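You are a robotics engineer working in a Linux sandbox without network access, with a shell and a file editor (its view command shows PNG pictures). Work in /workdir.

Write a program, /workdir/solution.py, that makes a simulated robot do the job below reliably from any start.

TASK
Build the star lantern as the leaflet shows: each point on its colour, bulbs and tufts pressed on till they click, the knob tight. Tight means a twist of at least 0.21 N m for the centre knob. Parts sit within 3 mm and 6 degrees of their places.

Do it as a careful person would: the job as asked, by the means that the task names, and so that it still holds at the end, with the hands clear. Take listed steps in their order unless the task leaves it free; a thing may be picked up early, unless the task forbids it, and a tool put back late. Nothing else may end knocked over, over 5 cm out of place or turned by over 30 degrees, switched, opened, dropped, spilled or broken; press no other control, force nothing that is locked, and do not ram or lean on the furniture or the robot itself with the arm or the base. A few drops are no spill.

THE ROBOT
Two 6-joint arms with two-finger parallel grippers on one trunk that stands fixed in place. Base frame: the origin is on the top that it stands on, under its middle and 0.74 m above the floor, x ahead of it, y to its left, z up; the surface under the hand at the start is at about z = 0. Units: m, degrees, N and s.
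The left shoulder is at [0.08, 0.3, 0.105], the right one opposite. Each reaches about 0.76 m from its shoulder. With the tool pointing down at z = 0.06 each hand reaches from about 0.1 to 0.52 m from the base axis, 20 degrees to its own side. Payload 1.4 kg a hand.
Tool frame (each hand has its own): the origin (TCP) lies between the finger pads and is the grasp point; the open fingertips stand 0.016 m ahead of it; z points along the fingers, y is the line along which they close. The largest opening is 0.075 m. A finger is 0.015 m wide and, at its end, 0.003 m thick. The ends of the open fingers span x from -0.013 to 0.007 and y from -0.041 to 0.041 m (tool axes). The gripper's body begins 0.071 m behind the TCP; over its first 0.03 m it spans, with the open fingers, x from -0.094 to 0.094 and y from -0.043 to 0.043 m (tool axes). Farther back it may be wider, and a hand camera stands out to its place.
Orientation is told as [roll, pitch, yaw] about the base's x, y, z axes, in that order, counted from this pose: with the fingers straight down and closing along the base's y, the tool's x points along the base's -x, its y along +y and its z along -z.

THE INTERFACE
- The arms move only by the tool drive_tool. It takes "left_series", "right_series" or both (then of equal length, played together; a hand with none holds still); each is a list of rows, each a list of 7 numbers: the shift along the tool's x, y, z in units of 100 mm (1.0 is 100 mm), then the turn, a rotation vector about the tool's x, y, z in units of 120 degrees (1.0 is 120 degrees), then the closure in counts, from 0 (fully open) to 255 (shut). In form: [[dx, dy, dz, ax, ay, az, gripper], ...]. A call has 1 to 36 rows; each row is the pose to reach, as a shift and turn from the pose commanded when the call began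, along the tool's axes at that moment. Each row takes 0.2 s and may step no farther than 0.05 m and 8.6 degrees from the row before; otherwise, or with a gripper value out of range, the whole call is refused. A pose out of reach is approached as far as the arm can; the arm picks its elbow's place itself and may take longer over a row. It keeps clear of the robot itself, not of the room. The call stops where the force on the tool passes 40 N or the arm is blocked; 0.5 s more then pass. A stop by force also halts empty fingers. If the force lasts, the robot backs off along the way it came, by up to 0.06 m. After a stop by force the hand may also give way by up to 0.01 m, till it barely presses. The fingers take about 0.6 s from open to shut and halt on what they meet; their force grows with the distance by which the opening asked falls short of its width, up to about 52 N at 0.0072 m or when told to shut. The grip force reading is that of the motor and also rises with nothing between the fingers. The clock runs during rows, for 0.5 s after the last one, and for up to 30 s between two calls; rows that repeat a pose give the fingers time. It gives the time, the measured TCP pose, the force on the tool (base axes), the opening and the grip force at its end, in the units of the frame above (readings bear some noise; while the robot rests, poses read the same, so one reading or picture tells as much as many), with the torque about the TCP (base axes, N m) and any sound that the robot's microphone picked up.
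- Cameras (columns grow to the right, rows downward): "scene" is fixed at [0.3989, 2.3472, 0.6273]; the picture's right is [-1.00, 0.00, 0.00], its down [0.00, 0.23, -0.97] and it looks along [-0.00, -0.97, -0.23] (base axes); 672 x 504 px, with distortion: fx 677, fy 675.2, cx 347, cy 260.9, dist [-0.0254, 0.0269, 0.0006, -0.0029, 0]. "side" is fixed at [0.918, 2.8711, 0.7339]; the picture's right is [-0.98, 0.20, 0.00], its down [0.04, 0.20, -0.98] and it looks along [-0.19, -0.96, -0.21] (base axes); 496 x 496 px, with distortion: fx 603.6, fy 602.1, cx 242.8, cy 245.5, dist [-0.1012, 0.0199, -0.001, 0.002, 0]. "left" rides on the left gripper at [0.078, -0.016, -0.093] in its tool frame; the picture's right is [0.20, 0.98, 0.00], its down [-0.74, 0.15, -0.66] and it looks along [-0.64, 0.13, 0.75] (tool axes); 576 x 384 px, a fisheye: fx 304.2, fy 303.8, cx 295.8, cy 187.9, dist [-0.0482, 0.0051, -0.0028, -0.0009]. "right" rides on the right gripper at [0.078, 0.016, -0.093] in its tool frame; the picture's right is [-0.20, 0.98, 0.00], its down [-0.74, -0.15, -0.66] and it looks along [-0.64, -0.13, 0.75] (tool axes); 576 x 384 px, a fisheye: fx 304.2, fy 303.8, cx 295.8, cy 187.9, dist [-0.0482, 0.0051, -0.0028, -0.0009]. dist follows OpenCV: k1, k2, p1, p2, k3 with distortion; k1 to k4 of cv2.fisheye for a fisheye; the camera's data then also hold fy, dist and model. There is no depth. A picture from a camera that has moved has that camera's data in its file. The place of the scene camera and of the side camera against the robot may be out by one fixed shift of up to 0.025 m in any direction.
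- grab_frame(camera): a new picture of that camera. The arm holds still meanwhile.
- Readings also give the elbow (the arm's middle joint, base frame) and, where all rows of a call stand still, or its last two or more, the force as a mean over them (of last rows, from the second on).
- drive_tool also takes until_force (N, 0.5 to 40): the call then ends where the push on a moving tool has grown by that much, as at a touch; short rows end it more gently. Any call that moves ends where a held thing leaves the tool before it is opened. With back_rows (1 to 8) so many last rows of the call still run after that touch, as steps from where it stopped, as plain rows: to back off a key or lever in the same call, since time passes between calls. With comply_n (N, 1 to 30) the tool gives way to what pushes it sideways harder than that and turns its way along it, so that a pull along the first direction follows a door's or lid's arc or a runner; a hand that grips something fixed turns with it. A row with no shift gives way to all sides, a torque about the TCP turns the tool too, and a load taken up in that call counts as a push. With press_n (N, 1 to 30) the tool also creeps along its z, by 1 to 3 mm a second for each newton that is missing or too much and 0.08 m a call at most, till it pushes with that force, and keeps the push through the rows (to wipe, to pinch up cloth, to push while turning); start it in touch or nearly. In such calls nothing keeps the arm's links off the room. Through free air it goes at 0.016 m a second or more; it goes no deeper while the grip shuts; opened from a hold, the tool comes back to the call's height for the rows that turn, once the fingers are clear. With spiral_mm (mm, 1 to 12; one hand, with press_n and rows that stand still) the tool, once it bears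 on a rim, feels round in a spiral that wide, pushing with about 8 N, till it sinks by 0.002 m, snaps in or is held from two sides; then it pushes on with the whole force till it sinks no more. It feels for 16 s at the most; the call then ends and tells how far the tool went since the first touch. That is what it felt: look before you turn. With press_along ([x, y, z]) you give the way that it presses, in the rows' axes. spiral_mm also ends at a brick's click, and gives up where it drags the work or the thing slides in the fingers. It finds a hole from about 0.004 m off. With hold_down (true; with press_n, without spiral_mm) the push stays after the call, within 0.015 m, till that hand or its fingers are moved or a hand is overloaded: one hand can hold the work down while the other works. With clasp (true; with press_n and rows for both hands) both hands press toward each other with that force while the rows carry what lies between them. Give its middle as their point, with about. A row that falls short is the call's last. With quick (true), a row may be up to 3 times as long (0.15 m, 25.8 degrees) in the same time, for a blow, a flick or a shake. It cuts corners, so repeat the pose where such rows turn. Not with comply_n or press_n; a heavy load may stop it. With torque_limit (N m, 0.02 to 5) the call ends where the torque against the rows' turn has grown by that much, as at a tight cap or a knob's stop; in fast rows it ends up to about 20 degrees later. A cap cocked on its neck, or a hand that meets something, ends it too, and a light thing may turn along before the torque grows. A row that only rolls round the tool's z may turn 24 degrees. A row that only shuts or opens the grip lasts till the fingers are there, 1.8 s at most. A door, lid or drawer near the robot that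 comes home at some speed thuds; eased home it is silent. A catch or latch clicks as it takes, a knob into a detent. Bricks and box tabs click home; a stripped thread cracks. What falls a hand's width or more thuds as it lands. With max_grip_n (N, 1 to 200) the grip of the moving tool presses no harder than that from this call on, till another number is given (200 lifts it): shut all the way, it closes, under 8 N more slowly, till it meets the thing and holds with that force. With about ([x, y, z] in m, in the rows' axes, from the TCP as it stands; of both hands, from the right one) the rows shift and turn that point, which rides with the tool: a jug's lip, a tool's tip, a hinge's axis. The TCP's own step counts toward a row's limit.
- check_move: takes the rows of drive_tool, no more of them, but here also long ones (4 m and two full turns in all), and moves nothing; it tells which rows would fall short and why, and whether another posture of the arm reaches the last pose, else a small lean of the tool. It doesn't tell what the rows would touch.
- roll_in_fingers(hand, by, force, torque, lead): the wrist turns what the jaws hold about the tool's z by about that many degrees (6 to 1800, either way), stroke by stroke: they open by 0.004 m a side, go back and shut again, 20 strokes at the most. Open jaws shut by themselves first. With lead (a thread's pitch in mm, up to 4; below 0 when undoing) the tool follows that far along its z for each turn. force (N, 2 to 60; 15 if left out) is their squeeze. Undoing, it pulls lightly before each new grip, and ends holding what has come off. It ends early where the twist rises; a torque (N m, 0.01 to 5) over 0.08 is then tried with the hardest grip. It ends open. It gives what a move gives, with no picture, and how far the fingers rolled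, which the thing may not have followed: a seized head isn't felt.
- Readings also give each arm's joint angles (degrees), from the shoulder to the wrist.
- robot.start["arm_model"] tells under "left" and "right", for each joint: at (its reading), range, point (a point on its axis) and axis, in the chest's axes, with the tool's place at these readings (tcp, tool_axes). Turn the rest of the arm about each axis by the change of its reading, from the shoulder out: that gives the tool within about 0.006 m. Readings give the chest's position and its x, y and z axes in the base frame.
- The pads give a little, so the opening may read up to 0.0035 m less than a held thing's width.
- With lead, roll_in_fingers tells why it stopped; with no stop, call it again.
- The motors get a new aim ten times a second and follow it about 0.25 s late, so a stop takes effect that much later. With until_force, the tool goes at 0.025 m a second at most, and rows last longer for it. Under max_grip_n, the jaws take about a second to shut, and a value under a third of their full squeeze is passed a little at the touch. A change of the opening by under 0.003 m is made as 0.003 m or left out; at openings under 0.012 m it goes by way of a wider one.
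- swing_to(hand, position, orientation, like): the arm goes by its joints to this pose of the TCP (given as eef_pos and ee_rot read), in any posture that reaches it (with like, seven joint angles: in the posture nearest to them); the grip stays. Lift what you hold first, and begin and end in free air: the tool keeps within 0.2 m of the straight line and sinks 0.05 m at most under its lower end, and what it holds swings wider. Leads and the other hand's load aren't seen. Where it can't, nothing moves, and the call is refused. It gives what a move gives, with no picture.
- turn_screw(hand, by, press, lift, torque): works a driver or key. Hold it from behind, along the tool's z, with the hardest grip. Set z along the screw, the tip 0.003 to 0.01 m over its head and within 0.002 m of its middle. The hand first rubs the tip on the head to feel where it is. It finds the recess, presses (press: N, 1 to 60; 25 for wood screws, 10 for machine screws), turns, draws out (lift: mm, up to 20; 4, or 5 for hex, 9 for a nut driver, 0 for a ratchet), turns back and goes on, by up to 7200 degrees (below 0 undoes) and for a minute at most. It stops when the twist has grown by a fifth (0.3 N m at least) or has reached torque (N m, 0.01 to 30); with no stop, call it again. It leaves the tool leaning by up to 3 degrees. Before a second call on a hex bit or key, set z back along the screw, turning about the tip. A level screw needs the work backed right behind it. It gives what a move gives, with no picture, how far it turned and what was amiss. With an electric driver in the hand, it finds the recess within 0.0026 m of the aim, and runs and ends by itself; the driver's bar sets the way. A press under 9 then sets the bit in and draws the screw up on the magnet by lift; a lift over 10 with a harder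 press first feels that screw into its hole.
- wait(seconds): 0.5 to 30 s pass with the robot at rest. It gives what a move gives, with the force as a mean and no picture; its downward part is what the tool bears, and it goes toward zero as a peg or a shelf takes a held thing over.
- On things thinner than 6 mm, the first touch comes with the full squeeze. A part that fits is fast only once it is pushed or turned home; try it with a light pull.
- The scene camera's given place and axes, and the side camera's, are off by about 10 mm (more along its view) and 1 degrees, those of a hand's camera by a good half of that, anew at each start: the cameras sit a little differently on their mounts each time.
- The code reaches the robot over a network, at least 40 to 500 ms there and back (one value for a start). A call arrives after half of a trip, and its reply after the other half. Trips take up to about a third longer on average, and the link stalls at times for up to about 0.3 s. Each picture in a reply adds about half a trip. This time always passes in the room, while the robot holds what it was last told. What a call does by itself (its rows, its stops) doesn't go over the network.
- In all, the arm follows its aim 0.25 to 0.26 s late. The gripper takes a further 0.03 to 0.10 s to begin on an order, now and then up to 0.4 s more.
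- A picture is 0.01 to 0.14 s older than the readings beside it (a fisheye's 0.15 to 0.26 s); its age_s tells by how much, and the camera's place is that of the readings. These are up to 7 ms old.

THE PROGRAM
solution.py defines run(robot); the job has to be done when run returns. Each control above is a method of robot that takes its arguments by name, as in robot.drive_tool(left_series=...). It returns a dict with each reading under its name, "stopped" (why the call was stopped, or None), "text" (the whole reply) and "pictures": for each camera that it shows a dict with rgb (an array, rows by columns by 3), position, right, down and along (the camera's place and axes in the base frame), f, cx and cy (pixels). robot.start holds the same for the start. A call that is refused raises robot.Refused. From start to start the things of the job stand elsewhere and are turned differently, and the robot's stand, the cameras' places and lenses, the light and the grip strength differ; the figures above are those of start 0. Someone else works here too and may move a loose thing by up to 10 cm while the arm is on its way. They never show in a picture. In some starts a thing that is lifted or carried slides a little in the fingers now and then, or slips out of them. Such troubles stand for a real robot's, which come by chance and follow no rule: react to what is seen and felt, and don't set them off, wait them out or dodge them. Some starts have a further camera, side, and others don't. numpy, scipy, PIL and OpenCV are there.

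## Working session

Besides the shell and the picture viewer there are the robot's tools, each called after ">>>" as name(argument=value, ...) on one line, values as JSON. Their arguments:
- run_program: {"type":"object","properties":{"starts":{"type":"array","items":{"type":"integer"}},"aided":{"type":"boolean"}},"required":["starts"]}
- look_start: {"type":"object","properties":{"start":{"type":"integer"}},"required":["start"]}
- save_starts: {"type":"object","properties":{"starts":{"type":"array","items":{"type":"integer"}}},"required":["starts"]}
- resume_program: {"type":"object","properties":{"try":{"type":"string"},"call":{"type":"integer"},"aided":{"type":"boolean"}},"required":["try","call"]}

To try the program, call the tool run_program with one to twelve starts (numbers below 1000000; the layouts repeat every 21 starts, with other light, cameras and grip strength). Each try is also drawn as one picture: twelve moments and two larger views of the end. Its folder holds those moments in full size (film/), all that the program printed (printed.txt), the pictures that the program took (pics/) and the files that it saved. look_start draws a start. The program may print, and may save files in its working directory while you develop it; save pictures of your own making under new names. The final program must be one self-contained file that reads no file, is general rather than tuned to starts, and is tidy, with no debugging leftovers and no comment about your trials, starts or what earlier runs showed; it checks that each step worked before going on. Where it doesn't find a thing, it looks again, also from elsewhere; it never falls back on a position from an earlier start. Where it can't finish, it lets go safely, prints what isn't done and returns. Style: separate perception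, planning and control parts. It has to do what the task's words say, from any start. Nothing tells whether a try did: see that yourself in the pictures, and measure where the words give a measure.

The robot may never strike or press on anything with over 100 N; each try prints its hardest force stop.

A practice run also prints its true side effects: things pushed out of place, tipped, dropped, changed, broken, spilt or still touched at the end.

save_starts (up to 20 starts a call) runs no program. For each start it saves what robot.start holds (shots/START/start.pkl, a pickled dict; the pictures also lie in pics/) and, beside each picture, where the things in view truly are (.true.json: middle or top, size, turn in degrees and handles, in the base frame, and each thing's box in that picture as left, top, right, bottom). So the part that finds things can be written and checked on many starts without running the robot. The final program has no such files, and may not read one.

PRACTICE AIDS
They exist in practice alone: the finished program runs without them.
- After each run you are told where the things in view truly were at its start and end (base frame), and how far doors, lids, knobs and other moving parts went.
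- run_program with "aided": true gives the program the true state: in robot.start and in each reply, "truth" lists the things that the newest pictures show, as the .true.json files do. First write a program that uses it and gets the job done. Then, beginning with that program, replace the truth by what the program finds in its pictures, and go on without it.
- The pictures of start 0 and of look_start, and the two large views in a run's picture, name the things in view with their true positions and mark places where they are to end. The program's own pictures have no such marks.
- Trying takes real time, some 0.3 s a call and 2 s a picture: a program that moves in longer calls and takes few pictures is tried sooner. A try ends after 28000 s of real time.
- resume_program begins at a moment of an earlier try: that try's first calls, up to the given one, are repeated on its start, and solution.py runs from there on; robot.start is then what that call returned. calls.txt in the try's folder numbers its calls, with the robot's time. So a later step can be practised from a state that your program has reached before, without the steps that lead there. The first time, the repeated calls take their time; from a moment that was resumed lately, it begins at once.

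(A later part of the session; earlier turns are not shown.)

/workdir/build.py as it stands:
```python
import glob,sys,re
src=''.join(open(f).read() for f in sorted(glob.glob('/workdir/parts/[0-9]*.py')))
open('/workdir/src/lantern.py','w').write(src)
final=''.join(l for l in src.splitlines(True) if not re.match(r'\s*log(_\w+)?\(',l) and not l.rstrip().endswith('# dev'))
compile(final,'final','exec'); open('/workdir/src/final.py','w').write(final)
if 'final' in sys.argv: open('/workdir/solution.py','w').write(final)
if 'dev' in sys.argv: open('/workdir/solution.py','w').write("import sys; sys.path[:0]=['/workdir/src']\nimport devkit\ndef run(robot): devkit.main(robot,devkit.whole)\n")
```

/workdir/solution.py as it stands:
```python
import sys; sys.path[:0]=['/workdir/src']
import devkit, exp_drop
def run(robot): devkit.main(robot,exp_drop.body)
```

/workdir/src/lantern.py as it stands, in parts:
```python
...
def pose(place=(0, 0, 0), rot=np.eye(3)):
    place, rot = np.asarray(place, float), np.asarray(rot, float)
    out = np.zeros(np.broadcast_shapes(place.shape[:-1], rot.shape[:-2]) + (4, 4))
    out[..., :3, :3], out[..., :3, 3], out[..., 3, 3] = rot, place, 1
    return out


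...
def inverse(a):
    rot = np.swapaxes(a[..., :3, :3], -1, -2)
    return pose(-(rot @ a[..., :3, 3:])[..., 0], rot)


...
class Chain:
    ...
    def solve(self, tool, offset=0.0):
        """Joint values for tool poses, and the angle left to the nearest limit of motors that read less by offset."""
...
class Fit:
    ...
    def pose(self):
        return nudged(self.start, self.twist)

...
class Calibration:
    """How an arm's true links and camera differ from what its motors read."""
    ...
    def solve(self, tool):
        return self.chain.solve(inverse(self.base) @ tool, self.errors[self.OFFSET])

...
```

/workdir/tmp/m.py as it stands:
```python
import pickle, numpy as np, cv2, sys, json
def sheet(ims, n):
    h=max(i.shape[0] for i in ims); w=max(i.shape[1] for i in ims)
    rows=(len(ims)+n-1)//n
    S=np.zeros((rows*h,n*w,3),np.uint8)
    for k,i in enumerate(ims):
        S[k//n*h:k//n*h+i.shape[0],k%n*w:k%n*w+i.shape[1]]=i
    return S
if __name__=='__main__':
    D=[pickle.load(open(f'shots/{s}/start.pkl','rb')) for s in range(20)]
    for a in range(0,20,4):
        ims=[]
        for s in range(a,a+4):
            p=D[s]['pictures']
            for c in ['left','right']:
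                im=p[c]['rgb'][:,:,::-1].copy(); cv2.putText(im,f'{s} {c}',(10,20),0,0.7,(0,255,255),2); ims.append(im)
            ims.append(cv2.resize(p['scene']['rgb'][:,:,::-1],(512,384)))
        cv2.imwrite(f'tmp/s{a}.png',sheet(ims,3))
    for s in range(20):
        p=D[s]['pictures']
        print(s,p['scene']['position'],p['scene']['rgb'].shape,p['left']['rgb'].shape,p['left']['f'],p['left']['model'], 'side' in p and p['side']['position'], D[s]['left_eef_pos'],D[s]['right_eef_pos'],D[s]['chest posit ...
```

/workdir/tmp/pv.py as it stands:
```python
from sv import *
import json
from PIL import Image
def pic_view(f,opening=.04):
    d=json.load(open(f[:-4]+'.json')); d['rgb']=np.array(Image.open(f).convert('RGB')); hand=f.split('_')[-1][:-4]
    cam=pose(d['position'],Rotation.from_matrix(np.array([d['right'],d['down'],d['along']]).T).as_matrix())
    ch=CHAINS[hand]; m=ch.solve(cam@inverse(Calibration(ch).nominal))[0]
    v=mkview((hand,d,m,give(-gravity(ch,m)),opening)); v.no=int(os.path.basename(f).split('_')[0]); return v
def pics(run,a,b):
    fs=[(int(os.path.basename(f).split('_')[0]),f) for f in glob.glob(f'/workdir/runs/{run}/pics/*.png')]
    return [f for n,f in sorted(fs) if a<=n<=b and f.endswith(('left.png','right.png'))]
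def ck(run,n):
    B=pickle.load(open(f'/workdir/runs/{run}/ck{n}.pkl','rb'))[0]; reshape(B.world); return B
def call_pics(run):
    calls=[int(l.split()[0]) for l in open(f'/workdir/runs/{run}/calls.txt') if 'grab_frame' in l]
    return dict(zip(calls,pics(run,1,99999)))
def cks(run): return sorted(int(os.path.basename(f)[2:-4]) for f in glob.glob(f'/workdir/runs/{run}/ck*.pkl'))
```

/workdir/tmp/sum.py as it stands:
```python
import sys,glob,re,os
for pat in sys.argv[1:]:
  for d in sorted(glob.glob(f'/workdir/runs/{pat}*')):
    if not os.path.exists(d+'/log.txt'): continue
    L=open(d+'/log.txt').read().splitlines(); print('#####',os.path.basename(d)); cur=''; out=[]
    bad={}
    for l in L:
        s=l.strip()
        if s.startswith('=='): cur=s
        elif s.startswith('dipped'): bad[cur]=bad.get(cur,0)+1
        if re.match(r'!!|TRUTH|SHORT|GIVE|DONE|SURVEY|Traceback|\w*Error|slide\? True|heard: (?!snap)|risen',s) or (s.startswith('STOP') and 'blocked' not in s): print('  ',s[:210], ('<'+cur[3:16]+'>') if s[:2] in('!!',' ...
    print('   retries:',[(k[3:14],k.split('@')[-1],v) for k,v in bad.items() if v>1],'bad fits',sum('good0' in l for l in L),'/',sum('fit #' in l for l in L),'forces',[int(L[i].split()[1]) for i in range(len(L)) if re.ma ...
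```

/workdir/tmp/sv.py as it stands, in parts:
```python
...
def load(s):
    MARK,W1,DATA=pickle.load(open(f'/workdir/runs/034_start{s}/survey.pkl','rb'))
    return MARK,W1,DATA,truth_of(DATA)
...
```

>>> resume_program(try="042_start78", call=258, aided=true)

```text
start 78: the program ran to its end; ended at 1081 s after 98 calls; force stops 0; side effects: none; picture: runs/043_start78/film.png
truly, at the start (base frame, m): star frame middle [0.481, 0.167, 0.039], turned -138.0 degrees; red star point middle [0.634, 0.386, 0.032], turned 45.0 degrees; yellow star point middle [0.353, -0.049, 0.032], turned -45.0 degrees; green star point middle [0.731, 0.309, 0.032], turned 24.0 degrees; blue star point middle [0.569, 0.481, 0.032], turned 30.0 degrees; white star point middle [0.358, -0.207, 0.032], turned -55.0 degrees; centre rosette middle [0.215, -0.124, 0.009], turned -122.0 degrees; lantern bulb middle [0.205, 0.061, 0.022], turned -141.0 degrees; lantern bulb middle [0.14, 0.008, 0.022], turned -141.0 degrees; lantern bulb middle [0.108, -0.019, 0.022], turned -141.0 degrees; tinsel tuft middle [0.311, 0.071, 0.014], turned -124.0 degrees; tinsel tuft middle [0.256, 0.031, 0.014], turned -139.0 degrees; tinsel tuft middle [0.204, -0.016, 0.014], turned -135.0 degrees; tinsel tuft middle [0.167, -0.058, 0.014], turned -135.0 degrees; tinsel tuft middle [0.064, -0.063, 0.014], turned -114.0 degrees; centre knob middle [0.087, -0.123, 0.011], turned -141.0 degrees
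truly, at the end (base frame, m): star frame middle [0.481, 0.167, 0.039], turned -138.0 degrees; red star point middle [0.634, 0.386, 0.032], turned 45.0 degrees; yellow star point middle [0.353, -0.049, 0.032], turned -45.0 degrees; green star point middle [0.731, 0.309, 0.032], turned 24.0 degrees; blue star point middle [0.569, 0.481, 0.032], turned 30.0 degrees; white star point middle [0.358, -0.207, 0.032], turned -55.0 degrees; centre rosette middle [0.215, -0.124, 0.009], turned -122.0 degrees; lantern bulb middle [0.521, 0.123, 0.03], turned 68.0 degrees; lantern bulb middle [0.412, 0.185, 0.03], turned -47.0 degrees; lantern bulb middle [0.14, 0.008, 0.022], turned -141.0 degrees; lantern bulb middle [0.107, -0.018, 0.022], turned -141.0 degrees; tinsel tuft middle [0.311, 0.071, 0.014], turned -124.0 degrees; tinsel tuft middle [0.256, 0.031, 0.014], turned -139.0 degrees; tinsel tuft middle [0.204, -0.016, 0.014], turned -135.0 degrees; tinsel tuft middle [0.385, 0.271, 0.025], turned -154.0 degrees; tinsel tuft middle [0.064, -0.063, 0.014], turned -114.0 degrees
```

```bash
cd /workdir; grep "^ *\(####\|==\|!!\|TRUTH\|DROP\|find\|set down\|STOP\|Trace\)" runs/043_start78/log.txt | cut -c1-150
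```

```text
#### drop bulb 258
  == bulb left cost 1.50 pitch 15 [0.17 0.04]  @258
   DROP at row 0 of 12 [0.26 0.03 0.11]
  !! TROUBLE dropped on purpose @271
  !! knocked away [] @281
   find bulb 4 views [] False [-0.66 -0.67 -0.7 ] 18s
  !! knocked away [] @289
   find bulb 8 views [] False [-0.16 -0.17 -0.19] 37s
  !! knocked away [] @313
   find bulb 12 views [array([167.,  35.,   6.,   0.])] True [0.07 0.01 0.  ] 16s
   find bulb 4 views [array([167.,  35.,   6.,   0.])] True [0.14 0.14 0.14] 21s
  == bulb left cost 1.70 pitch 5 [0.17 0.04]  @322
#### OK bulb True
```

```bash
cd /workdir && python build.py dev && cat solution.py; rm -rf tmp/parts_v5; cp -r parts tmp/parts_v5; df -h /workdir | tail -1
```

```text
import sys; sys.path[:0]=['/workdir/src']
import devkit
def run(robot): devkit.main(robot,devkit.whole)
/dev/vda        252G  6.7G   75G   9% /
```

>>> run_program(starts=[103,85,96,104,97,101], aided=true)

```text
start 103: the program ran to its end; ended at 2033 s after 1204 calls; force stops 0; side effects: none; picture: runs/044_start103/film.png
truly, at the start (base frame, m): star frame middle [0.501, -0.072, 0.039], turned -178.0 degrees; red star point middle [0.8, -0.033, 0.032], turned 5.0 degrees; yellow star point middle [0.273, -0.143, 0.032], turned -101.0 degrees; green star point middle [0.752, -0.177, 0.032], turned 12.0 degrees; blue star point middle [0.729, 0.172, 0.032], turned 2.0 degrees; white star point middle [0.153, -0.136, 0.032], turned -98.0 degrees; centre rosette middle [-0.001, -0.12, 0.009], turned -160.0 degrees; lantern bulb middle [0.252, 0.166, 0.022], turned -158.0 degrees; lantern bulb middle [0.213, 0.15, 0.022], turned -158.0 degrees; lantern bulb middle [0.175, 0.134, 0.022], turned -158.0 degrees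; lantern bulb middle [0.136, 0.118, 0.022], turned -158.0 degrees; lantern bulb middle [0.097, 0.102, 0.022], turned -158.0 degrees; tinsel tuft middle [0.422, 0.123, 0.014], turned -155.0 degrees; tinsel tuft middle [0.312, -0.017, 0.014], turned 154.0 degrees; tinsel tuft middle [0.197, 0.045, 0.014], turned 163.0 degrees; tinsel tuft middle [0.125, 0.047, 0.014], turned -167.0 degrees
truly, at the end (base frame, m): star frame middle [0.504, -0.072, 0.039], turned -178.0 degrees; red star point middle [0.507, -0.15, 0.038], turned -88.0 degrees; yellow star point middle [0.425, -0.095, 0.038], turned -160.0 degrees; green star point middle [0.451, 0.0, 0.038], turned 128.0 degrees; blue star point middle [0.55, 0.004, 0.038], turned 56.0 degrees; white star point middle [0.584, -0.088, 0.038], turned -16.0 degrees; centre rosette middle [0.503, -0.066, 0.062], turned 159.0 degrees; lantern bulb middle [0.54, -0.011, 0.03], turned 169.0 degrees; lantern bulb middle [0.567, -0.084, 0.03], turned 142.0 degrees; lantern bulb middle [0.463, -0.014, 0.03], turned 164.0 degrees; lantern bulb middle [0.506, -0.132, 0.03], turned 130.0 degrees; lantern bulb middle [0.442, -0.089, 0.03], turned 119.0 degrees; tinsel tuft middle [0.498, 0.069, 0.025], turned -152.0 degrees; tinsel tuft middle [0.63, -0.019, 0.025], turned 144.0 degrees; tinsel tuft middle [0.588, -0.172, 0.025], turned 93.0 degrees; tinsel tuft middle [0.429, -0.178, 0.025], turned 101.0 degrees

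start 85: the program ran to its end; ended at 1765 s after 1042 calls; force stops 0; side effects: none; picture: runs/044_start85/film.png
truly, at the start (base frame, m): star frame middle [0.51, -0.065, 0.039], turned -179.0 degrees; red star point middle [0.786, -0.045, 0.032], turned 0.0 degrees; yellow star point middle [0.284, -0.149, 0.032], turned -86.0 degrees; green star point middle [0.765, -0.179, 0.032], turned 1.0 degrees; blue star point middle [0.741, 0.077, 0.032], turned 0.0 degrees; white star point middle [0.179, -0.225, 0.032], turned -96.0 degrees; centre rosette middle [0.066, -0.129, 0.009], turned 170.0 degrees; lantern bulb middle [0.313, 0.097, 0.022], turned 158.0 degrees; lantern bulb middle [0.274, 0.113, 0.022], turned 158.0 degrees; lantern bulb middle [0.236, 0.129, 0.022], turned 158.0 degrees; lantern bulb middle [0.197, 0.145, 0.022], turned 158.0 degrees; lantern bulb middle [0.158, 0.161, 0.022], turned 158.0 degrees; tinsel tuft middle [0.298, 0.024, 0.014], turned -151.0 degrees; tinsel tuft middle [0.234, 0.016, 0.014], turned -176.0 degrees; tinsel tuft middle [0.153, 0.041, 0.014], turned 168.0 degrees; tinsel tuft middle [0.154, -0.052, 0.014], turned 166.0 degrees
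truly, at the end (base frame, m): star frame middle [0.445, -0.078, 0.039], turned -175.0 degrees; red star point middle [0.451, -0.157, 0.038], turned -85.0 degrees; yellow star point middle [0.366, -0.105, 0.038], turned -157.0 degrees; green star point middle [0.39, -0.008, 0.038], turned 130.0 degrees; blue star point middle [0.489, 0.0, 0.038], turned 59.0 degrees; white star point middle [0.528, -0.092, 0.038], turned -13.0 degrees; centre rosette middle [0.444, -0.072, 0.062], turned 159.0 degrees; lantern bulb middle [0.479, -0.016, 0.03], turned 127.0 degrees; lantern bulb middle [0.384, -0.098, 0.03], turned 164.0 degrees; lantern bulb middle [0.509, -0.087, 0.03], turned 114.0 degrees; lantern bulb middle [0.45, -0.138, 0.03], turned 117.0 degrees; lantern bulb middle [0.402, -0.022, 0.03], turned 93.0 degrees; tinsel tuft middle [0.374, -0.187, 0.025], turned 178.0 degrees; tinsel tuft middle [0.569, -0.02, 0.025], turned -153.0 degrees; tinsel tuft middle [0.433, 0.063, 0.025], turned -142.0 degrees; tinsel tuft middle [0.533, -0.174, 0.025], turned 96.0 degrees

start 96: the program ran to its end; ended at 1731 s after 915 calls; force stops 0; side effects: none; picture: runs/044_start96/film.png
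truly, at the start (base frame, m): star frame middle [0.477, 0.145, 0.039], turned -131.0 degrees; red star point middle [0.649, 0.384, 0.032], turned 42.0 degrees; yellow star point middle [0.355, -0.054, 0.032], turned -41.0 degrees; green star point middle [0.727, 0.279, 0.032], turned 28.0 degrees; blue star point middle [0.431, 0.434, 0.032], turned 56.0 degrees; white star point middle [0.337, -0.203, 0.032], turned -63.0 degrees; centre rosette middle [0.185, -0.153, 0.009], turned -137.0 degrees; lantern bulb middle [0.186, 0.188, 0.022], turned -123.0 degrees; lantern bulb middle [0.163, 0.153, 0.022], turned -123.0 degrees; lantern bulb middle [0.14, 0.118, 0.022], turned -123.0 degrees; lantern bulb middle [0.118, 0.083, 0.022], turned -123.0 degrees; lantern bulb middle [0.095, 0.048, 0.022], turned -123.0 degrees; tinsel tuft middle [0.281, 0.049, 0.014], turned -140.0 degrees; tinsel tuft middle [0.218, 0.076, 0.014], turned -145.0 degrees; tinsel tuft middle [0.217, -0.038, 0.014], turned -137.0 degrees; tinsel tuft middle [0.116, -0.019, 0.014], turned -175.0 degrees
truly, at the end (base frame, m): star frame middle [0.446, 0.168, 0.039], turned -132.0 degrees; red star point middle [0.505, 0.116, 0.038], turned -41.0 degrees; yellow star point middle [0.407, 0.095, 0.038], turned -114.0 degrees; green star point middle [0.358, 0.18, 0.038], turned 174.0 degrees; blue star point middle [0.423, 0.254, 0.038], turned 102.0 degrees; white star point middle [0.514, 0.215, 0.038], turned 30.0 degrees; centre rosette middle [0.441, 0.172, 0.062], turned -90.0 degrees; tinsel tuft middle [0.575, 0.159, 0.025], turned -146.0 degrees; tinsel tuft middle [0.495, 0.296, 0.025], turned -109.0 degrees; tinsel tuft middle [0.47, 0.04, 0.025], turned -93.0 degrees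; tinsel tuft middle [0.324, 0.104, 0.025], turned -131.0 degrees; tinsel tuft middle [0.34, 0.262, 0.025], turned -112.0 degrees; centre knob middle [0.441, 0.172, 0.081], turned 159.0 degrees; bulb block middle [0.141, 0.118, 0.008], turned -123.0 degrees

start 104: the program ran to its end; ended at 1893 s after 1086 calls; force stops 0; side effects: none; picture: runs/044_start104/film.png
truly, at the start (base frame, m): star frame middle [0.456, 0.14, 0.039], turned -135.0 degrees; red star point middle [0.62, 0.336, 0.032], turned 48.0 degrees; yellow star point middle [0.335, -0.066, 0.032], turned -54.0 degrees; green star point middle [0.691, 0.242, 0.032], turned 26.0 degrees; blue star point middle [0.514, 0.439, 0.032], turned 24.0 degrees; white star point middle [0.264, -0.148, 0.032], turned -41.0 degrees; centre rosette middle [0.193, -0.279, 0.009], turned -156.0 degrees; lantern bulb middle [0.209, 0.098, 0.022], turned -136.0 degrees; lantern bulb middle [0.179, 0.069, 0.022], turned -136.0 degrees; lantern bulb middle [0.148, 0.04, 0.022], turned -136.0 degrees; lantern bulb middle [0.118, 0.011, 0.022], turned -136.0 degrees; lantern bulb middle [0.088, -0.018, 0.022], turned -136.0 degrees; tinsel tuft middle [0.268, 0.027, 0.014], turned -114.0 degrees; tinsel tuft middle [0.213, -0.01, 0.014], turned -138.0 degrees; tinsel tuft middle [0.192, -0.061, 0.014], turned -125.0 degrees; tinsel tuft middle [0.115, -0.085, 0.014], turned -144.0 degrees
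truly, at the end (base frame, m): star frame middle [0.455, 0.139, 0.039], turned -136.0 degrees; red star point middle [0.511, 0.083, 0.038], turned -45.0 degrees; yellow star point middle [0.412, 0.069, 0.038], turned -117.0 degrees; green star point middle [0.368, 0.158, 0.038], turned 170.0 degrees; blue star point middle [0.439, 0.226, 0.038], turned 99.0 degrees; white star point middle [0.527, 0.181, 0.038], turned 27.0 degrees; centre rosette middle [0.451, 0.144, 0.062], turned -36.0 degrees; tinsel tuft middle [0.584, 0.121, 0.025], turned -94.0 degrees; tinsel tuft middle [0.513, 0.263, 0.025], turned -74.0 degrees; tinsel tuft middle [0.356, 0.24, 0.025], turned -55.0 degrees; tinsel tuft middle [0.33, 0.084, 0.025], turned -69.0 degrees; tinsel tuft middle [0.47, 0.01, 0.025], turned 143.0 degrees; centre knob middle [0.451, 0.144, 0.081], turned 96.0 degrees; bulb block middle [0.149, 0.042, 0.008], turned -137.0 degrees; lantern leaflet middle [0.581, -0.133, 0.133], turned -136.0 degrees

start 97: the program ran to its end; ended at 1514 s after 844 calls; force stops 0; side effects: none; picture: runs/044_start97/film.png
truly, at the start (base frame, m): star frame middle [0.43, 0.185, 0.039], turned -135.0 degrees; red star point middle [0.627, 0.355, 0.032], turned 50.0 degrees; yellow star point middle [0.41, -0.091, 0.032], turned -48.0 degrees; green star point middle [0.728, 0.297, 0.032], turned 50.0 degrees; blue star point middle [0.525, 0.491, 0.032], turned 31.0 degrees; white star point middle [0.275, -0.119, 0.032], turned -53.0 degrees; centre rosette middle [0.169, -0.229, 0.009], turned -138.0 degrees; lantern bulb middle [0.241, 0.099, 0.022], turned -152.0 degrees; lantern bulb middle [0.204, 0.079, 0.022], turned -152.0 degrees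; lantern bulb middle [0.167, 0.059, 0.022], turned -152.0 degrees; lantern bulb middle [0.13, 0.039, 0.022], turned -152.0 degrees; lantern bulb middle [0.093, 0.019, 0.022], turned -152.0 degrees; tinsel tuft middle [0.285, 0.066, 0.014], turned -123.0 degrees; tinsel tuft middle [0.279, -0.009, 0.014], turned -136.0 degrees; tinsel tuft middle [0.218, -0.031, 0.014], turned -140.0 degrees; tinsel tuft middle [0.185, -0.065, 0.014], turned -136.0 degrees
truly, at the end (base frame, m): star frame middle [0.43, 0.185, 0.039], turned -135.0 degrees; red star point middle [0.486, 0.129, 0.038], turned -45.0 degrees; yellow star point middle [0.387, 0.114, 0.038], turned -117.0 degrees; green star point middle [0.342, 0.203, 0.038], turned 171.0 degrees; blue star point middle [0.412, 0.273, 0.038], turned 99.0 degrees; white star point middle [0.501, 0.228, 0.038], turned 27.0 degrees; centre rosette middle [0.425, 0.189, 0.062], turned -63.0 degrees; tinsel tuft middle [0.559, 0.168, 0.025], turned -54.0 degrees; tinsel tuft middle [0.446, 0.056, 0.025], turned -112.0 degrees; tinsel tuft middle [0.33, 0.285, 0.025], turned -65.0 degrees; tinsel tuft middle [0.487, 0.31, 0.025], turned -43.0 degrees; tinsel tuft middle [0.305, 0.128, 0.025], turned -71.0 degrees; centre knob middle [0.425, 0.189, 0.081], turned 123.0 degrees; bulb block middle [0.166, 0.062, 0.008], turned -151.0 degrees

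start 101: the program ran to its end; ended at 1475 s after 796 calls; force stops 0; side effects: none; picture: runs/044_start101/film.png
truly, at the start (base frame, m): star frame middle [0.453, 0.193, 0.039], turned -136.0 degrees; red star point middle [0.618, 0.364, 0.032], turned 42.0 degrees; yellow star point middle [0.392, -0.067, 0.032], turned -52.0 degrees; green star point middle [0.739, 0.31, 0.032], turned 46.0 degrees; blue star point middle [0.534, 0.46, 0.032], turned 56.0 degrees; white star point middle [0.308, -0.142, 0.032], turned -40.0 degrees; centre rosette middle [0.151, -0.208, 0.009], turned -161.0 degrees; lantern bulb middle [0.234, 0.254, 0.022], turned -134.0 degrees; lantern bulb middle [0.205, 0.224, 0.022], turned -134.0 degrees; lantern bulb middle [0.176, 0.194, 0.022], turned -134.0 degrees; lantern bulb middle [0.146, 0.164, 0.022], turned -134.0 degrees; lantern bulb middle [0.117, 0.134, 0.022], turned -134.0 degrees; tinsel tuft middle [0.272, 0.105, 0.014], turned -172.0 degrees; tinsel tuft middle [0.189, 0.074, 0.014], turned -131.0 degrees; tinsel tuft middle [0.251, 0.047, 0.014], turned -147.0 degrees; tinsel tuft middle [0.174, -0.063, 0.014], turned -113.0 degrees
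truly, at the end (base frame, m): star frame middle [0.453, 0.193, 0.039], turned -136.0 degrees; red star point middle [0.508, 0.137, 0.038], turned -45.0 degrees; yellow star point middle [0.41, 0.123, 0.038], turned -118.0 degrees; green star point middle [0.366, 0.211, 0.038], turned 170.0 degrees; blue star point middle [0.436, 0.28, 0.038], turned 98.0 degrees; white star point middle [0.524, 0.234, 0.038], turned 26.0 degrees; centre rosette middle [0.448, 0.197, 0.062], turned -71.0 degrees; tinsel tuft middle [0.511, 0.317, 0.025], turned -124.0 degrees; tinsel tuft middle [0.327, 0.138, 0.025], turned -149.0 degrees; tinsel tuft middle [0.468, 0.064, 0.025], turned -109.0 degrees; tinsel tuft middle [0.354, 0.294, 0.025], turned -38.0 degrees; tinsel tuft middle [0.581, 0.175, 0.025], turned -89.0 degrees; centre knob middle [0.448, 0.197, 0.081], turned 164.0 degrees; bulb block middle [0.176, 0.194, 0.008], turned -134.0 degrees
```

```bash
cd /workdir; python tmp/sum.py 044 | grep -v "TRUTH.*tilt 0 " | cut -c1-230
```

```text
##### 044_start101
   SURVEY leaflet [0.23 0.15] -5, red  2, whit 2, blue 2, gree 2, yell 2, rose 3, knob 999, tuft 2, tuft 64, tuft 2, tuft 1, tuft 1, bulb 2, bulb 2, bulb 1, bulb 2, bulb 2 
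   risen 0.65 
   !! TROUBLE the fingers did not close on the tuft @646 <tuft left cos>
   !! knocked away [] @656 <tuft left cos>
   DONE 
   retries: [] bad fits 7 / 659 forces [27, 22, 27, 22, 22, 16, 16, 16, 16, 10] ['checkpoint 795 left 0 cpu 155']
##### 044_start103
   SURVEY leaflet [0.2 0. ] -2, red  2, whit 3, blue 3, gree 3, yell 3, rose 4, knob 999, tuft 3, tuft 4, tuft 1, tuft 2, tuft 75, bulb 2, bulb 3, bulb 3, bulb 3, bulb 4 
   SHORT [-0.05 -0.74  5.07 -2.11 -0.8  -0.49] 
   SHORT [ 0.38 -6.23  5.44 -4.21  0.94  0.58] 
   !! knocked away [] @398 <red point rig>
   SHORT [ 0.07 -1.29  4.96 -2.65 -0.15  0.62] 
   risen 0.27 
   slide? True [ 0.61  1.33  4.77 -0.57  0.87 -0.96] <tuft right co>
   TRUTH tinsel tuft [0.365, -0.094, 0.158] 140.0 tilt 35 [0.136, 0.181] 
   DONE 
   retries: [('rosette rig', '619', 2), ('tuft right ', '1075', 2)] bad fits 58 / 937 forces [22, 27, 22, 27, 32, 16, 16, 16, 16, 10] ['checkpoint 1203 left 0 cpu 242']
##### 044_start104
   SURVEY leaflet [ 0.19 -0.1 ] 0, red  1, whit 3, blue 2, gree 2, yell 2, rose 3, knob MISSING, tuft 3, tuft 2, tuft 3, tuft 3, tuft 2, bulb 999, bulb 999, bulb 999, bulb 999, bulb 999 
   TRUTH red star point [0.434, 0.01, 0.221] 16.0 tilt 56 [0.142, 0.301] 
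   SHORT [-0.36  2.25 -3.62  2.23 -0.94 -0.91] 
   STOP stopped in row 5 (left hand): the held thing left the tool; the commanded pose is now the measured one <green point l>
   !! TROUBLE stopped in row 5 (left hand): the held thing left the tool; the commanded pose is now the measured one @510 <green point l>
   !! knocked away [] @521 <green point l>
   !! knocked away [] @656 <rosette left >
   risen 0.50 
   TRUTH tinsel tuft [0.454, 0.279, 0.147] -75.0 tilt 25 [0.128, 0.167] 
   TRUTH tinsel tuft [0.571, 0.179, 0.142] -156.0 tilt 33 [0.121, 0.163] 
   !! TROUBLE something is in the way of the tuft @1007 <tuft left cos>
   TRUTH tinsel tuft [0.503, 0.221, 0.16] -103.0 tilt 23 [0.14, 0.179] 
   TRUTH tinsel tuft [0.408, 0.264, 0.184] -82.0 tilt 45 [0.163, 0.205] 
   DONE 
   retries: [('bulb left c', '156', 2), ('bulb right ', '258', 2)] bad fits 23 / 777 forces [32, 22, 22, 27, 22, 16, 16, 16, 10, 16] ['checkpoint 1085 left 0 cpu 253']
##### 044_start85
   SURVEY leaflet [ 0.2  -0.02] 1, red  1, whit 1, blue 2, gree 0, yell 1, rose 2, knob 1, tuft 113, tuft 1, tuft 1, tuft 0, tuft 0, bulb 1, bulb 42, bulb 1, bulb 2, bulb 1 
   TRUTH red star point [0.508, 0.138, 0.168] -57.0 tilt 59 [0.088, 0.247] 
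   SHORT [ 0.31  2.73 -4.5   2.21 -1.18 -1.  ] 
   TRUTH white star point [0.468, -0.027, 0.192] -46.0 tilt 39 [0.125, 0.258] 
   slide? True [-0.41 -1.23 -3.2   3.48 -1.58 -0.3 ] <white point r>
   SHORT [-0.77  2.67 -4.81  2.27 -1.24 -0.68] 
   risen 0.40 
   !! TROUBLE the fingers did not close on the tuft @805 <tuft right co>
   !! knocked away [] @815 <tuft right co>
   DONE 
   retries: [] bad fits 17 / 834 forces [22, 27, 22, 27, 27, 16, 16, 10, 10, 16] ['checkpoint 1041 left 0 cpu 208']
##### 044_start96
   SURVEY leaflet [ 0.19 -0.01] -3, red  3, whit 2, blue 2, gree 3, yell 1, rose 3, knob 999, tuft 1, tuft 2, tuft 2, tuft 3, tuft 54, bulb 3, bulb 2, bulb 3, bulb 2, bulb 3 
   !! TROUBLE the fingers did not close on the red point @297 <red point lef>
   !! knocked away [] @307 <red point lef>
   TRUTH red star point [0.525, 0.326, 0.17] -20.0 tilt 54 [0.096, 0.244] 
   TRUTH white star point [0.554, 0.22, 0.156] -52.0 tilt 74 [0.076, 0.236] 
   risen 0.61 
   DONE 
   retries: [('bulb left c', '181', 2), ('tuft left c', '816', 2)] bad fits 17 / 689 forces [22, 27, 22, 27, 27, 16, 16, 10, 10, 16] ['checkpoint 914 left 0 cpu 184']
##### 044_start97
   SURVEY leaflet [0.24 0.1 ] -5, red  1, whit 2, blue 1, gree 1, yell 1, rose 1, knob 999, tuft 1, tuft 1, tuft 0, tuft 89, tuft 1, bulb 0, bulb 0, bulb 0, bulb 0, bulb 1 
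   TRUTH red star point [0.524, 0.404, 0.152] -17.0 tilt 52 [0.085, 0.22] 
   risen 0.29 
   !! TROUBLE the tuft is not where it was @766 <tuft left cos>
   !! knocked away [] @776 <tuft left cos>
   DONE 
   retries: [('tuft left c', '784', 2)] bad fits 17 / 647 forces [22, 22, 22, 27, 22, 16, 10, 16, 16, 16] ['checkpoint 843 left 0 cpu 162']
```

```bash
cd /workdir/runs && for a in 101:646 85:805 96:297; do s=${a%:*}; n=${a#*:}; echo "--- $s"; grep -B16 -A6 "did not close.*@$n" 044_start$s/log.txt | cut -c1-150; done
```

```text
--- 101
   fit #639 red point good1 m0.85 t0.22 n99 [-0.74  0.15 -0.19  0.1   0.01  0.25]
   fit #639 tuft good0 m0.02 t0.08 n51 [ 0.16  0.43 -1.91  0.38 -0.24 -0.24]
  miss 1.95 
    trim [-0.44  0.    0.  ] [ 0.02  0.19 -0.01 -0.22  0.12  0.03] [ 0.01  0.   -0.08  0.   -0.03  0.01  0.   -0.24 -0.25] 
    trim [-0.21  0.    0.  ] [-0.    0.02 -0.01 -0.1   0.   -0.  ] [ 0.01  0.   -0.08  0.   -0.03  0.01  0.   -0.25 -0.25] 
   fit #642 frame good1 m0.87 t0.88 n108 [-0.16 -0.17  0.13  0.01 -0.01 -0.01]
   fit #642 yellow point good1 m0.83 t0.74 n168 [ 0.1   0.21  0.11 -0.31  0.07 -0.22]
   fit #642 red point good1 m0.85 t0.21 n97 [-0.76 -0.14  0.01  0.12 -0.    0.3 ]
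   fit #642 tuft good0 m0.00 t0.08 n51 [-0.02  0.05 -0.36 -0.04  0.05  0.  ]
  miss 0.48 
   fit #644 frame good1 m0.89 t0.88 n108 [-0.14 -0.19  0.11  0.01 -0.01 -0.01]
   fit #644 yellow point good1 m0.83 t0.69 n168 [-1.23  0.11 -0.4  -0.38 -0.05 -0.57]
   fit #644 red point good0 m0.88 t0.17 n84 [-0.22 -0.25  0.49 -0.1  -0.04  0.21]
   fit #644 tuft good0 m0.00 t0.08 n51 [ 0.03 -0.06 -0.1  -0.13  0.06 -0.02]
  grip off [-0.04 -0.08  0.6   0.66  0.53 -0.09] 
  opening 0.0026 0.0000 
  !! TROUBLE the fingers did not close on the tuft @646
   fit #650 yellow point good1 m0.94 t0.97 n140 [ 0.82 -0.53  0.15 -0.09  0.03  0.13]
   fit #650 frame good1 m0.84 t0.82 n146 [-0.26 -0.37  0.19  0.02 -0.01 -0.03]
   fit #652 tuft good1 m0.84 t0.84 n49 [-0.64 -0.51 -0.1   1.16  0.16 -0.77]
   fit #654 tuft good1 m0.98 t0.97 n51 [ 0.03 -0.14 -0.6  -0.19 -0.42 -0.3 ]
   fit #650 tuft good1 m0.96 t0.97 n50 [ 1.03  0.65  3.19  0.26 -0.03 -0.2 ]
   fit #652 tuft good1 m0.92 t0.96 n51 [-0.71 -0.2   0.43 -0.17 -0.26  0.05]
--- 85
   fit #799 frame good1 m0.88 t0.85 n116 [ 0.06 -0.09  0.14  0.    0.01  0.01]
   fit #799 blue point good0 m0.72 t0.33 n65 [ 0.13 -0.11 -0.53  0.03  0.11 -0.  ]
   fit #799 green point good1 m0.83 t0.43 n157 [ 2.63 -1.17 -1.35  0.16 -0.19 -0.36]
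   fit #799 tuft good0 m0.10 t0.21 n50 [ 0.59  1.92 -8.58  1.53 -1.46 -0.78]
  miss 2.13 
    trim [-0.42  0.34  0.  ] [ 0.06  0.02  0.05 -0.34  0.38 -0.07] [-0.04  0.    0.    0.   -0.07  0.04  0.   -0.08 -0.27] 
   fit #801 frame good1 m0.85 t0.85 n116 [ 0.2   0.44  0.18 -0.04  0.    0.01]
   fit #801 blue point good1 m0.85 t0.22 n66 [ 0.42  0.02 -0.24  0.18  0.11 -0.06]
   fit #801 green point good1 m0.84 t0.39 n161 [ 3.74 -1.37 -1.94  0.18 -0.18 -0.29]
   fit #801 tuft good0 m0.08 t0.13 n50 [ 0.58  1.58 -7.77  0.73 -1.6  -0.98]
  miss 0.72 
   fit #803 frame good1 m0.86 t0.85 n116 [ 0.14 -0.    0.17 -0.01  0.01  0.01]
   fit #803 green point good1 m0.86 t0.35 n134 [ 1.02 -0.56  0.36  0.34 -0.24 -0.29]
   fit #803 tuft good0 m0.10 t0.23 n50 [ 0.46  1.41 -7.89  1.03 -1.23 -0.72]
  grip off [-0.07  0.    1.04 -0.55 -0.18 -0.1 ] 
  opening 0.0026 0.1000 
  !! TROUBLE the fingers did not close on the tuft @805
   fit #811 green point good1 m0.95 t0.48 n177 [-1.26 -1.47 -2.54 -0.15  0.29  0.41]
   fit #811 frame good1 m0.78 t0.70 n103 [-0.43  0.31  0.44 -0.02 -0.05  0.01]
   fit #811 blue point good1 m0.98 t0.86 n121 [ 0.14 -0.12 -0.22  0.03  0.12 -0.1 ]
   fit #811 white point good1 m0.91 t0.93 n74 [-0.51  0.19 -0.97 -0.02  0.08  0.06]
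   fit #813 yellow point good1 m0.97 t0.93 n132 [-1.02  0.29 -0.43 -0.62  0.14  0.13]
   fit #813 green point good1 m0.91 t0.76 n174 [ 0.39 -1.11 -0.17 -0.43 -0.22  0.35]
--- 96
  seat point [-0.86 -0.02  0.68 -0.45  1.36  0.04]
   TRUTH yellow star point [0.441, 0.071, 0.038] -113.0 tilt 0 [0.006, 0.069]
   fit #286 frame good1 m0.83 t0.96 n300 [-0.27 -0.17 -0.01  0.04 -0.12  0.04]
   fit #286 yellow point good1 m0.89 t0.80 n181 [ 0.31 -0.12  1.58  0.22 -0.57 -0.  ]
  seat point [ 0.83 -0.84 -0.51  0.02  0.28 -0.52]
checkpoint 286 left 12 cpu 84
  seat point [112.95 266.35  -6.17   0.05  -0.02  82.73]
  == red point left cost 2.80 pitch 40 [0.63 0.37]  @286
   fit #288 red point good1 m0.85 t0.96 n157 [-0.1   1.42 -1.78  0.48 -0.04  0.01]
   TRUTH red star point [0.69, 0.438, 0.032] 43.0 tilt 0 [0.0, 0.063]
   fit #290 red point good0 m0.15 t0.56 n197 [ 0.16 -0.18  0.1  -0.1  -0.1   0.02]
   fit #292 red point good0 m0.10 t0.40 n173 [-0.   -0.16  0.23 -0.01  0.    0.01]
  miss 0.13 
   fit #295 red point good0 m0.16 t0.40 n170 [ 0.56  0.45 -0.3  -0.16  0.19 -0.05]
  grip off [ 0.38 -0.    2.15 -0.01  0.08 -0.07] 
  opening 0.0000 41.20 
  !! TROUBLE the fingers did not close on the red point @297
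   fit #303 frame good1 m0.88 t0.98 n525 [-0.04  0.16 -0.38  0.    0.02 -0.03]
   fit #305 blue point good1 m0.91 t0.76 n205 [-1.71  1.3  -1.18 -0.13 -0.19  0.1 ]
   fit #307 green point good1 m0.82 t0.76 n200 [-1.24 -0.19 -3.92 -0.18 -0.08 -0.49]
   fit #305 green point good1 m0.93 t0.90 n237 [-0.02 -0.24  1.67  0.22 -0.09 -0.66]
   fit #303 green point good1 m0.90 t0.90 n237 [ 0.03 -0.17  2.64 -0.03 -0.22 -0.14]
  !! knocked away [] @307
```

```bash
cd /workdir/runs && grep -B32 -A30 "something is in the way" 044_start104/log.txt | grep -v "trim" | cut -c1-170
```

```text
   fit #994 yellow point good1 m0.91 t0.50 n105 [ 0.79 -0.27  0.02 -0.35  0.02  0.08]
   fit #994 red point good1 m0.87 t0.20 n62 [ 0.46 -0.8   0.87 -0.06 -0.09  0.31]
   fit #994 tuft good1 m0.88 t0.87 n57 [-0.22  0.73 -0.91  1.67 -0.02 -0.25]
  miss 0.72 
   fit #996 yellow point good1 m0.90 t0.45 n104 [ 0.5   0.25  0.   -0.41 -0.05 -0.03]
   fit #996 red point good1 m0.89 t0.20 n61 [ 0.26 -0.49  0.66 -0.14 -0.06  0.29]
   fit #996 tuft good1 m0.83 t0.87 n54 [-0.08  0.57 -0.5   0.98 -0.41 -1.22]
  grip off [ 1.02  0.17  1.43  0.52  0.25 -0.17] 
  opening 0.0259 28.50 
   fit #999 yellow point good1 m0.91 t0.97 n167 [-0.55  0.18 -0.17  0.05  0.19  0.1 ]
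   fit #999 red point good1 m0.91 t0.63 n116 [-1.16 -0.07  0.09 -0.01 -0.23  0.35]
   fit #999 tuft good1 m0.79 t0.76 n43 [-0.15  0.44 -0.13  1.24 -0.16 -1.18]
  held [ 0.33 -0.02  1.14 -0.05 -0.48 -0.31] 
   fit #1001 red point good0 m0.15 t0.60 n104 [ 0.09  0.05  0.05  0.05  0.16 -0.08]
   fit #1001 frame good0 m0.21 t0.70 n56 [ 0.05 -0.09 -0.17  0.01  0.   -0.  ]
   fit #1001 tuft good1 m0.78 t0.76 n41 [-0.28 -0.17  2.55  0.96 -0.98 -0.1 ]
   TRUTH tinsel tuft [0.454, 0.279, 0.147] -75.0 tilt 25 [0.128, 0.167]
   fit #1003 frame good0 m0.52 t0.60 n154 [-3.29  0.2  -1.36  0.06  0.16 -0.14]
   fit #1003 red point good0 m0.49 t0.28 n152 [11.74 -1.07  3.53  0.53  1.59 -1.57]
   fit #1003 white point good0 m0.59 t0.48 n120 [  6.16 -11.48  -8.86  -0.17   0.28  -0.79]
   fit #1003 blue point good0 m0.68 t0.68 n175 [ -2.03 -11.02 -12.07  -1.3    0.55  -0.43]
   fit #1003 green point good0 m0.50 t0.53 n78 [ 1.75 -1.34 -1.36 -0.11 -0.18  0.19]
   fit #1003 tuft good1 m0.84 t0.77 n38 [-0.06 -0.09  1.11 -0.56 -0.92 -1.01]
   TRUTH tinsel tuft [0.571, 0.179, 0.142] -156.0 tilt 33 [0.121, 0.163]
   fit #1005 frame good1 m0.77 t0.71 n135 [ 0.59 -0.3   0.17 -0.06 -0.11  0.06]
   fit #1005 yellow point good1 m0.94 t0.96 n146 [-0.64 -0.38  0.56  0.35  0.18  0.27]
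   fit #1005 red point good1 m0.84 t0.86 n128 [ 0.36 -0.58 -0.74 -0.5   0.26 -0.42]
   fit #1005 white point good1 m0.96 t0.97 n184 [ 0.73  0.34 -0.35 -0.56  0.11  0.31]
   fit #1005 blue point good1 m0.86 t0.85 n65 [-0.39 -0.4   0.55  0.14 -0.13  0.22]
   fit #1005 green point good1 m0.79 t0.38 n80 [-0.51  0.09  0.4   0.06 -0.09  0.23]
   fit #1005 tuft good1 m0.82 t0.84 n45 [ 0.09 -1.18  4.3   0.02 -0.17  0.91]
  seat tuft [ 2.07  3.49 25.21  0.61 -1.35  0.  ]
  !! TROUBLE something is in the way of the tuft @1007
   fit #1011 red point good0 m0.50 t0.95 n116 [-2.12  1.93 -1.05 -0.08 -0.38  0.27]
   fit #1011 frame good0 m0.21 t0.80 n68 [-0.08  0.08  0.14 -0.01  0.03 -0.02]
   fit #1011 tuft good1 m0.84 t0.74 n44 [ 0.04 -0.07  0.69  0.1  -0.37 -0.65]
   TRUTH tinsel tuft [0.503, 0.221, 0.16] -103.0 tilt 23 [0.14, 0.179]
   fit #1013 frame good0 m0.30 t0.48 n133 [ 1.07 -2.06 -2.17 -0.19 -0.59  0.45]
   fit #1013 yellow point good0 m0.50 t0.21 n143 [ 6.79 -1.51  2.92  1.99  5.16 -4.74]
   fit #1013 red point good0 m0.47 t0.20 n129 [-5.22  0.07 -1.78 -0.76 -2.01  1.64]
   fit #1013 white point good0 m0.35 t0.43 n117 [ 4.27 -6.61 -7.12  0.66  2.07 -1.44]
   fit #1013 blue point good0 m0.45 t0.31 n121 [ 3.09 -0.02  0.85 -0.09 -0.37  0.15]
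   fit #1013 green point good0 m0.53 t0.39 n75 [ 6.36 -8.99 -7.08 -1.09 -3.24  2.6 ]
   fit #1013 tuft good1 m0.73 t0.81 n48 [ 0.   -0.1   0.58  0.3  -0.4  -1.34]
   TRUTH tinsel tuft [0.408, 0.264, 0.184] -82.0 tilt 45 [0.163, 0.205]
   fit #1015 frame good1 m0.71 t0.90 n207 [ 0.37 -0.76 -0.3   0.11  0.08 -0.07]
   fit #1015 yellow point good1 m0.95 t0.93 n117 [-0.69  0.35  1.2  -0.07 -0.09  0.17]
   fit #1015 red point good1 m0.85 t0.95 n110 [ 0.14 -0.22 -0.08  0.1  -0.09 -0.08]
   fit #1015 white point good1 m1.00 t0.97 n91 [-0.2   0.06  0.64  0.06  0.12 -0.04]
   fit #1015 blue point good1 m0.93 t0.97 n178 [ 1.06  1.33 -0.79 -0.19  0.47 -0.17]
   fit #1015 green point good1 m0.92 t0.93 n161 [-0.18 -0.25 -0.08 -0.21 -0.18  0.54]
   fit #1015 tuft good1 m0.86 t0.92 n43 [-0.   -0.04  0.73 -0.   -0.44 -0.81]
  seat tuft [ 2.   -0.07 18.65  0.24 -0.47 -0.  ]
   fit #1018 red point good1 m0.85 t0.89 n125 [ 0.54  1.01  0.55 -0.13  0.45 -0.82]
   fit #1018 white point good1 m0.86 t0.95 n105 [ 0.18  0.47  0.53 -0.05 -0.37  0.09]
   fit #1018 frame good1 m0.65 t0.70 n31 [-0.06 -0.03 -0.01  0.01 -0.02  0.01]
   fit #1018 tuft good1 m0.89 t0.81 n44 [-0.03 -0.15  0.96  0.27 -0.39 -0.4 ]
  miss 1.16 
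```

```bash
cd /workdir/runs/044_start104 && ls fit_100* fit_101* | tr '\n' ' '; cat ../../tmp/fits.py; cd ../../tmp; python fits.py '044_start104/fit_10[01][13]*'
```

```text
fit_1001_frame.png fit_1001_redpoint.png fit_1003_bluepoint.png fit_1003_frame.png fit_1003_greenpoint.png fit_1003_redpoint.png fit_1003_whitepoint.png fit_1011_frame.png fit_1011_redpoint.png fit_1013_bluepoint.png fit_1013_frame.png fit_1013_greenpoint.png fit_1013_redpoint.png fit_1013_whitepoint.png fit_1013_yellowpoint.png import sys,glob,cv2,os; sys.path[:0]=['/workdir/tmp']
from m import sheet
if os.path.exists('/workdir/tmp/a.png'): os.remove('/workdir/tmp/a.png')
fs=sorted(f for p in sys.argv[1:] for f in glob.glob('/workdir/runs/'+p+'.png')); print(len(fs)); fs=fs[::(len(fs)-1)//12+1]
cv2.imwrite('/workdir/tmp/a.png',sheet([cv2.imread(f) for f in fs],min(4,len(fs))))
15
```

View /workdir/tmp/a.png

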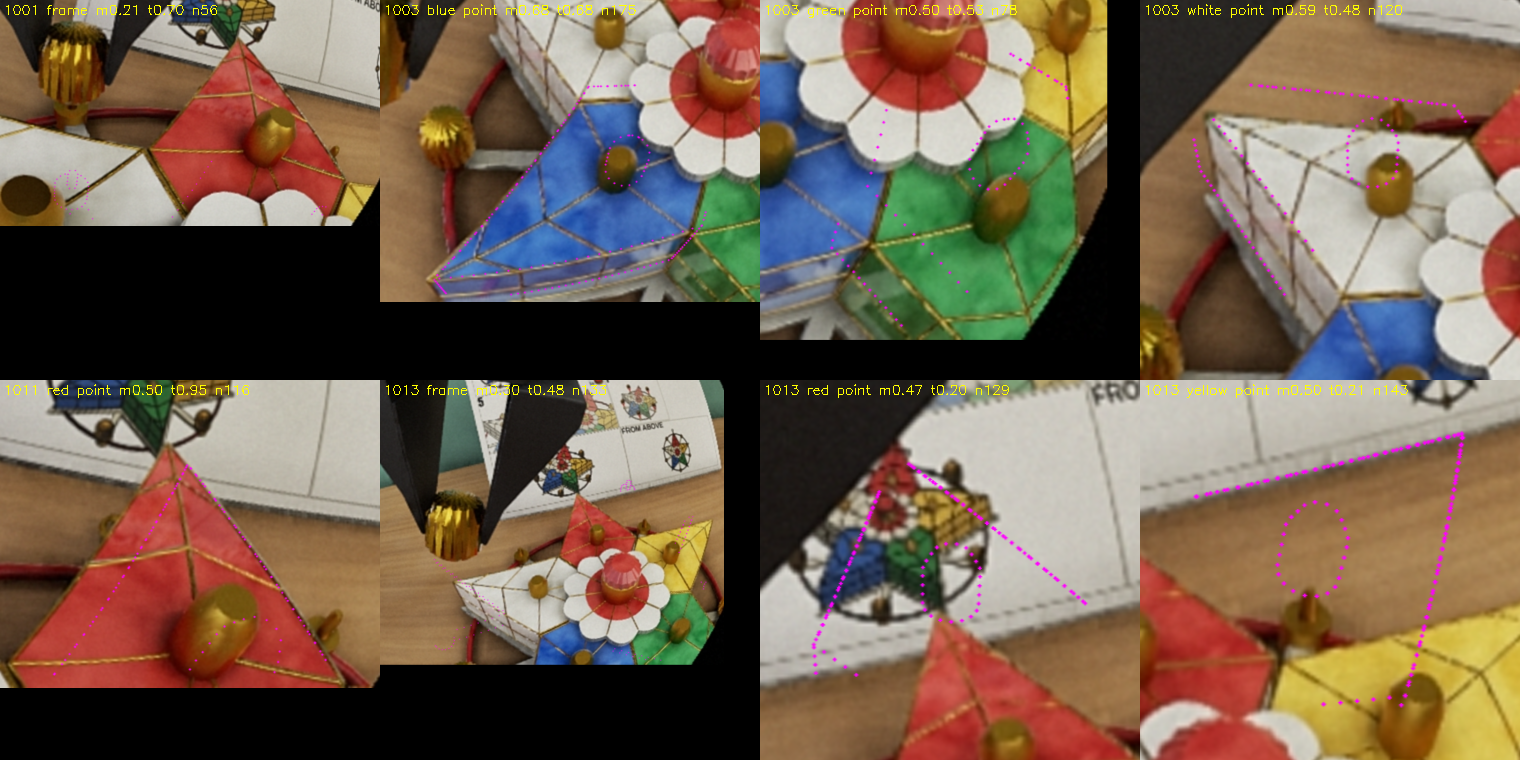

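```bash
cd /workdir/tmp && cat > mv.py <<'E'
from pv import *
def moves(run):
    out={}
    with open(f'/workdir/runs/{run}/moves.pkl','rb') as f:
        while 1:
            try: m=pickle.load(f); out[m[0]]=m
            except EOFError: return out
def motors_of(f):
    d=json.load(open(f[:-4]+'.json')); hand=f.split('_')[-1][:-4]
    cam=pose(d['position'],Rotation.from_matrix(np.array([d['right'],d['down'],d['along']]).T).as_matrix()); ch=CHAINS[hand]
    return hand,ch.solve(cam@inverse(Calibration(ch).nominal))[0],d
if __name__=='__main__':
  for run in sys.argv[1:]:
    M=moves(run); P=call_pics(run); D=[]
    for c,f in P.items():
        if c-1 in M:
            h,q,d=motors_of(f); m=M[c-1]
            if m[1]==h: D.append((c,m[3],(q-m[9])/DEG,(m[8]-m[9])/DEG))
    for h in [0]:
        A=np.array([d[2] for d in D]); med=np.median(A,0); print(run,len(D),'median',med,'mad',np.median(np.abs(A-med),0))
    for c,fr,d,lead in D:
        if np.abs(d-med).max()>1.2 or c in(1001,1003,1005,1011,1013,1015): print('  ',c,fr,d-med,'lead',lead)
E
python mv.py 044_start104; sed -n 1000,1004p ../runs/044_start104/calls.txt
```

```text
044_start104 293 median [-0.08  0.09 -0.36  0.25 -0.03 -0.17] mad [0.05 0.08 0.15 0.07 0.05 0.06]
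   1001 travel [ 0.02  1.67 -2.76  1.85  0.02  0.05] lead [ 0.03  2.64 -2.47  2.05  1.03  0.9 ]
   1003 travel [-0.05  0.22 -0.34  0.22  0.01 -0.1 ] lead [ 0.2  -1.68  1.93 -0.87 -1.29 -0.72]
   1005 travel [-0.11 -0.13  0.18 -0.12 -0.04 -0.06] lead [-0.48  1.35  0.65 -1.09  0.91  0.68]
   1011 travel [-0.03  0.71 -1.64  0.9  -0.07  0.  ] lead [-0.59  1.95 -2.37  1.51  0.75  0.61]
   1013 travel [-0.06 -0.01  0.11 -0.15  0.01 -0.03] lead [ 0.34 -0.84  1.01 -0.9  -1.18  0.7 ]
   1015 travel [-0.06  0.2  -0.24  0.18 -0.03 -0.14] lead [-0.47 -0.83  0.66  0.35 -1.43 -0.58]
1000 1758.7 s drive_tool
1001 1758.8 s grab_frame
1002 1761.8 s drive_tool
1003 1761.8 s grab_frame
1004 1766.8 s drive_tool
```

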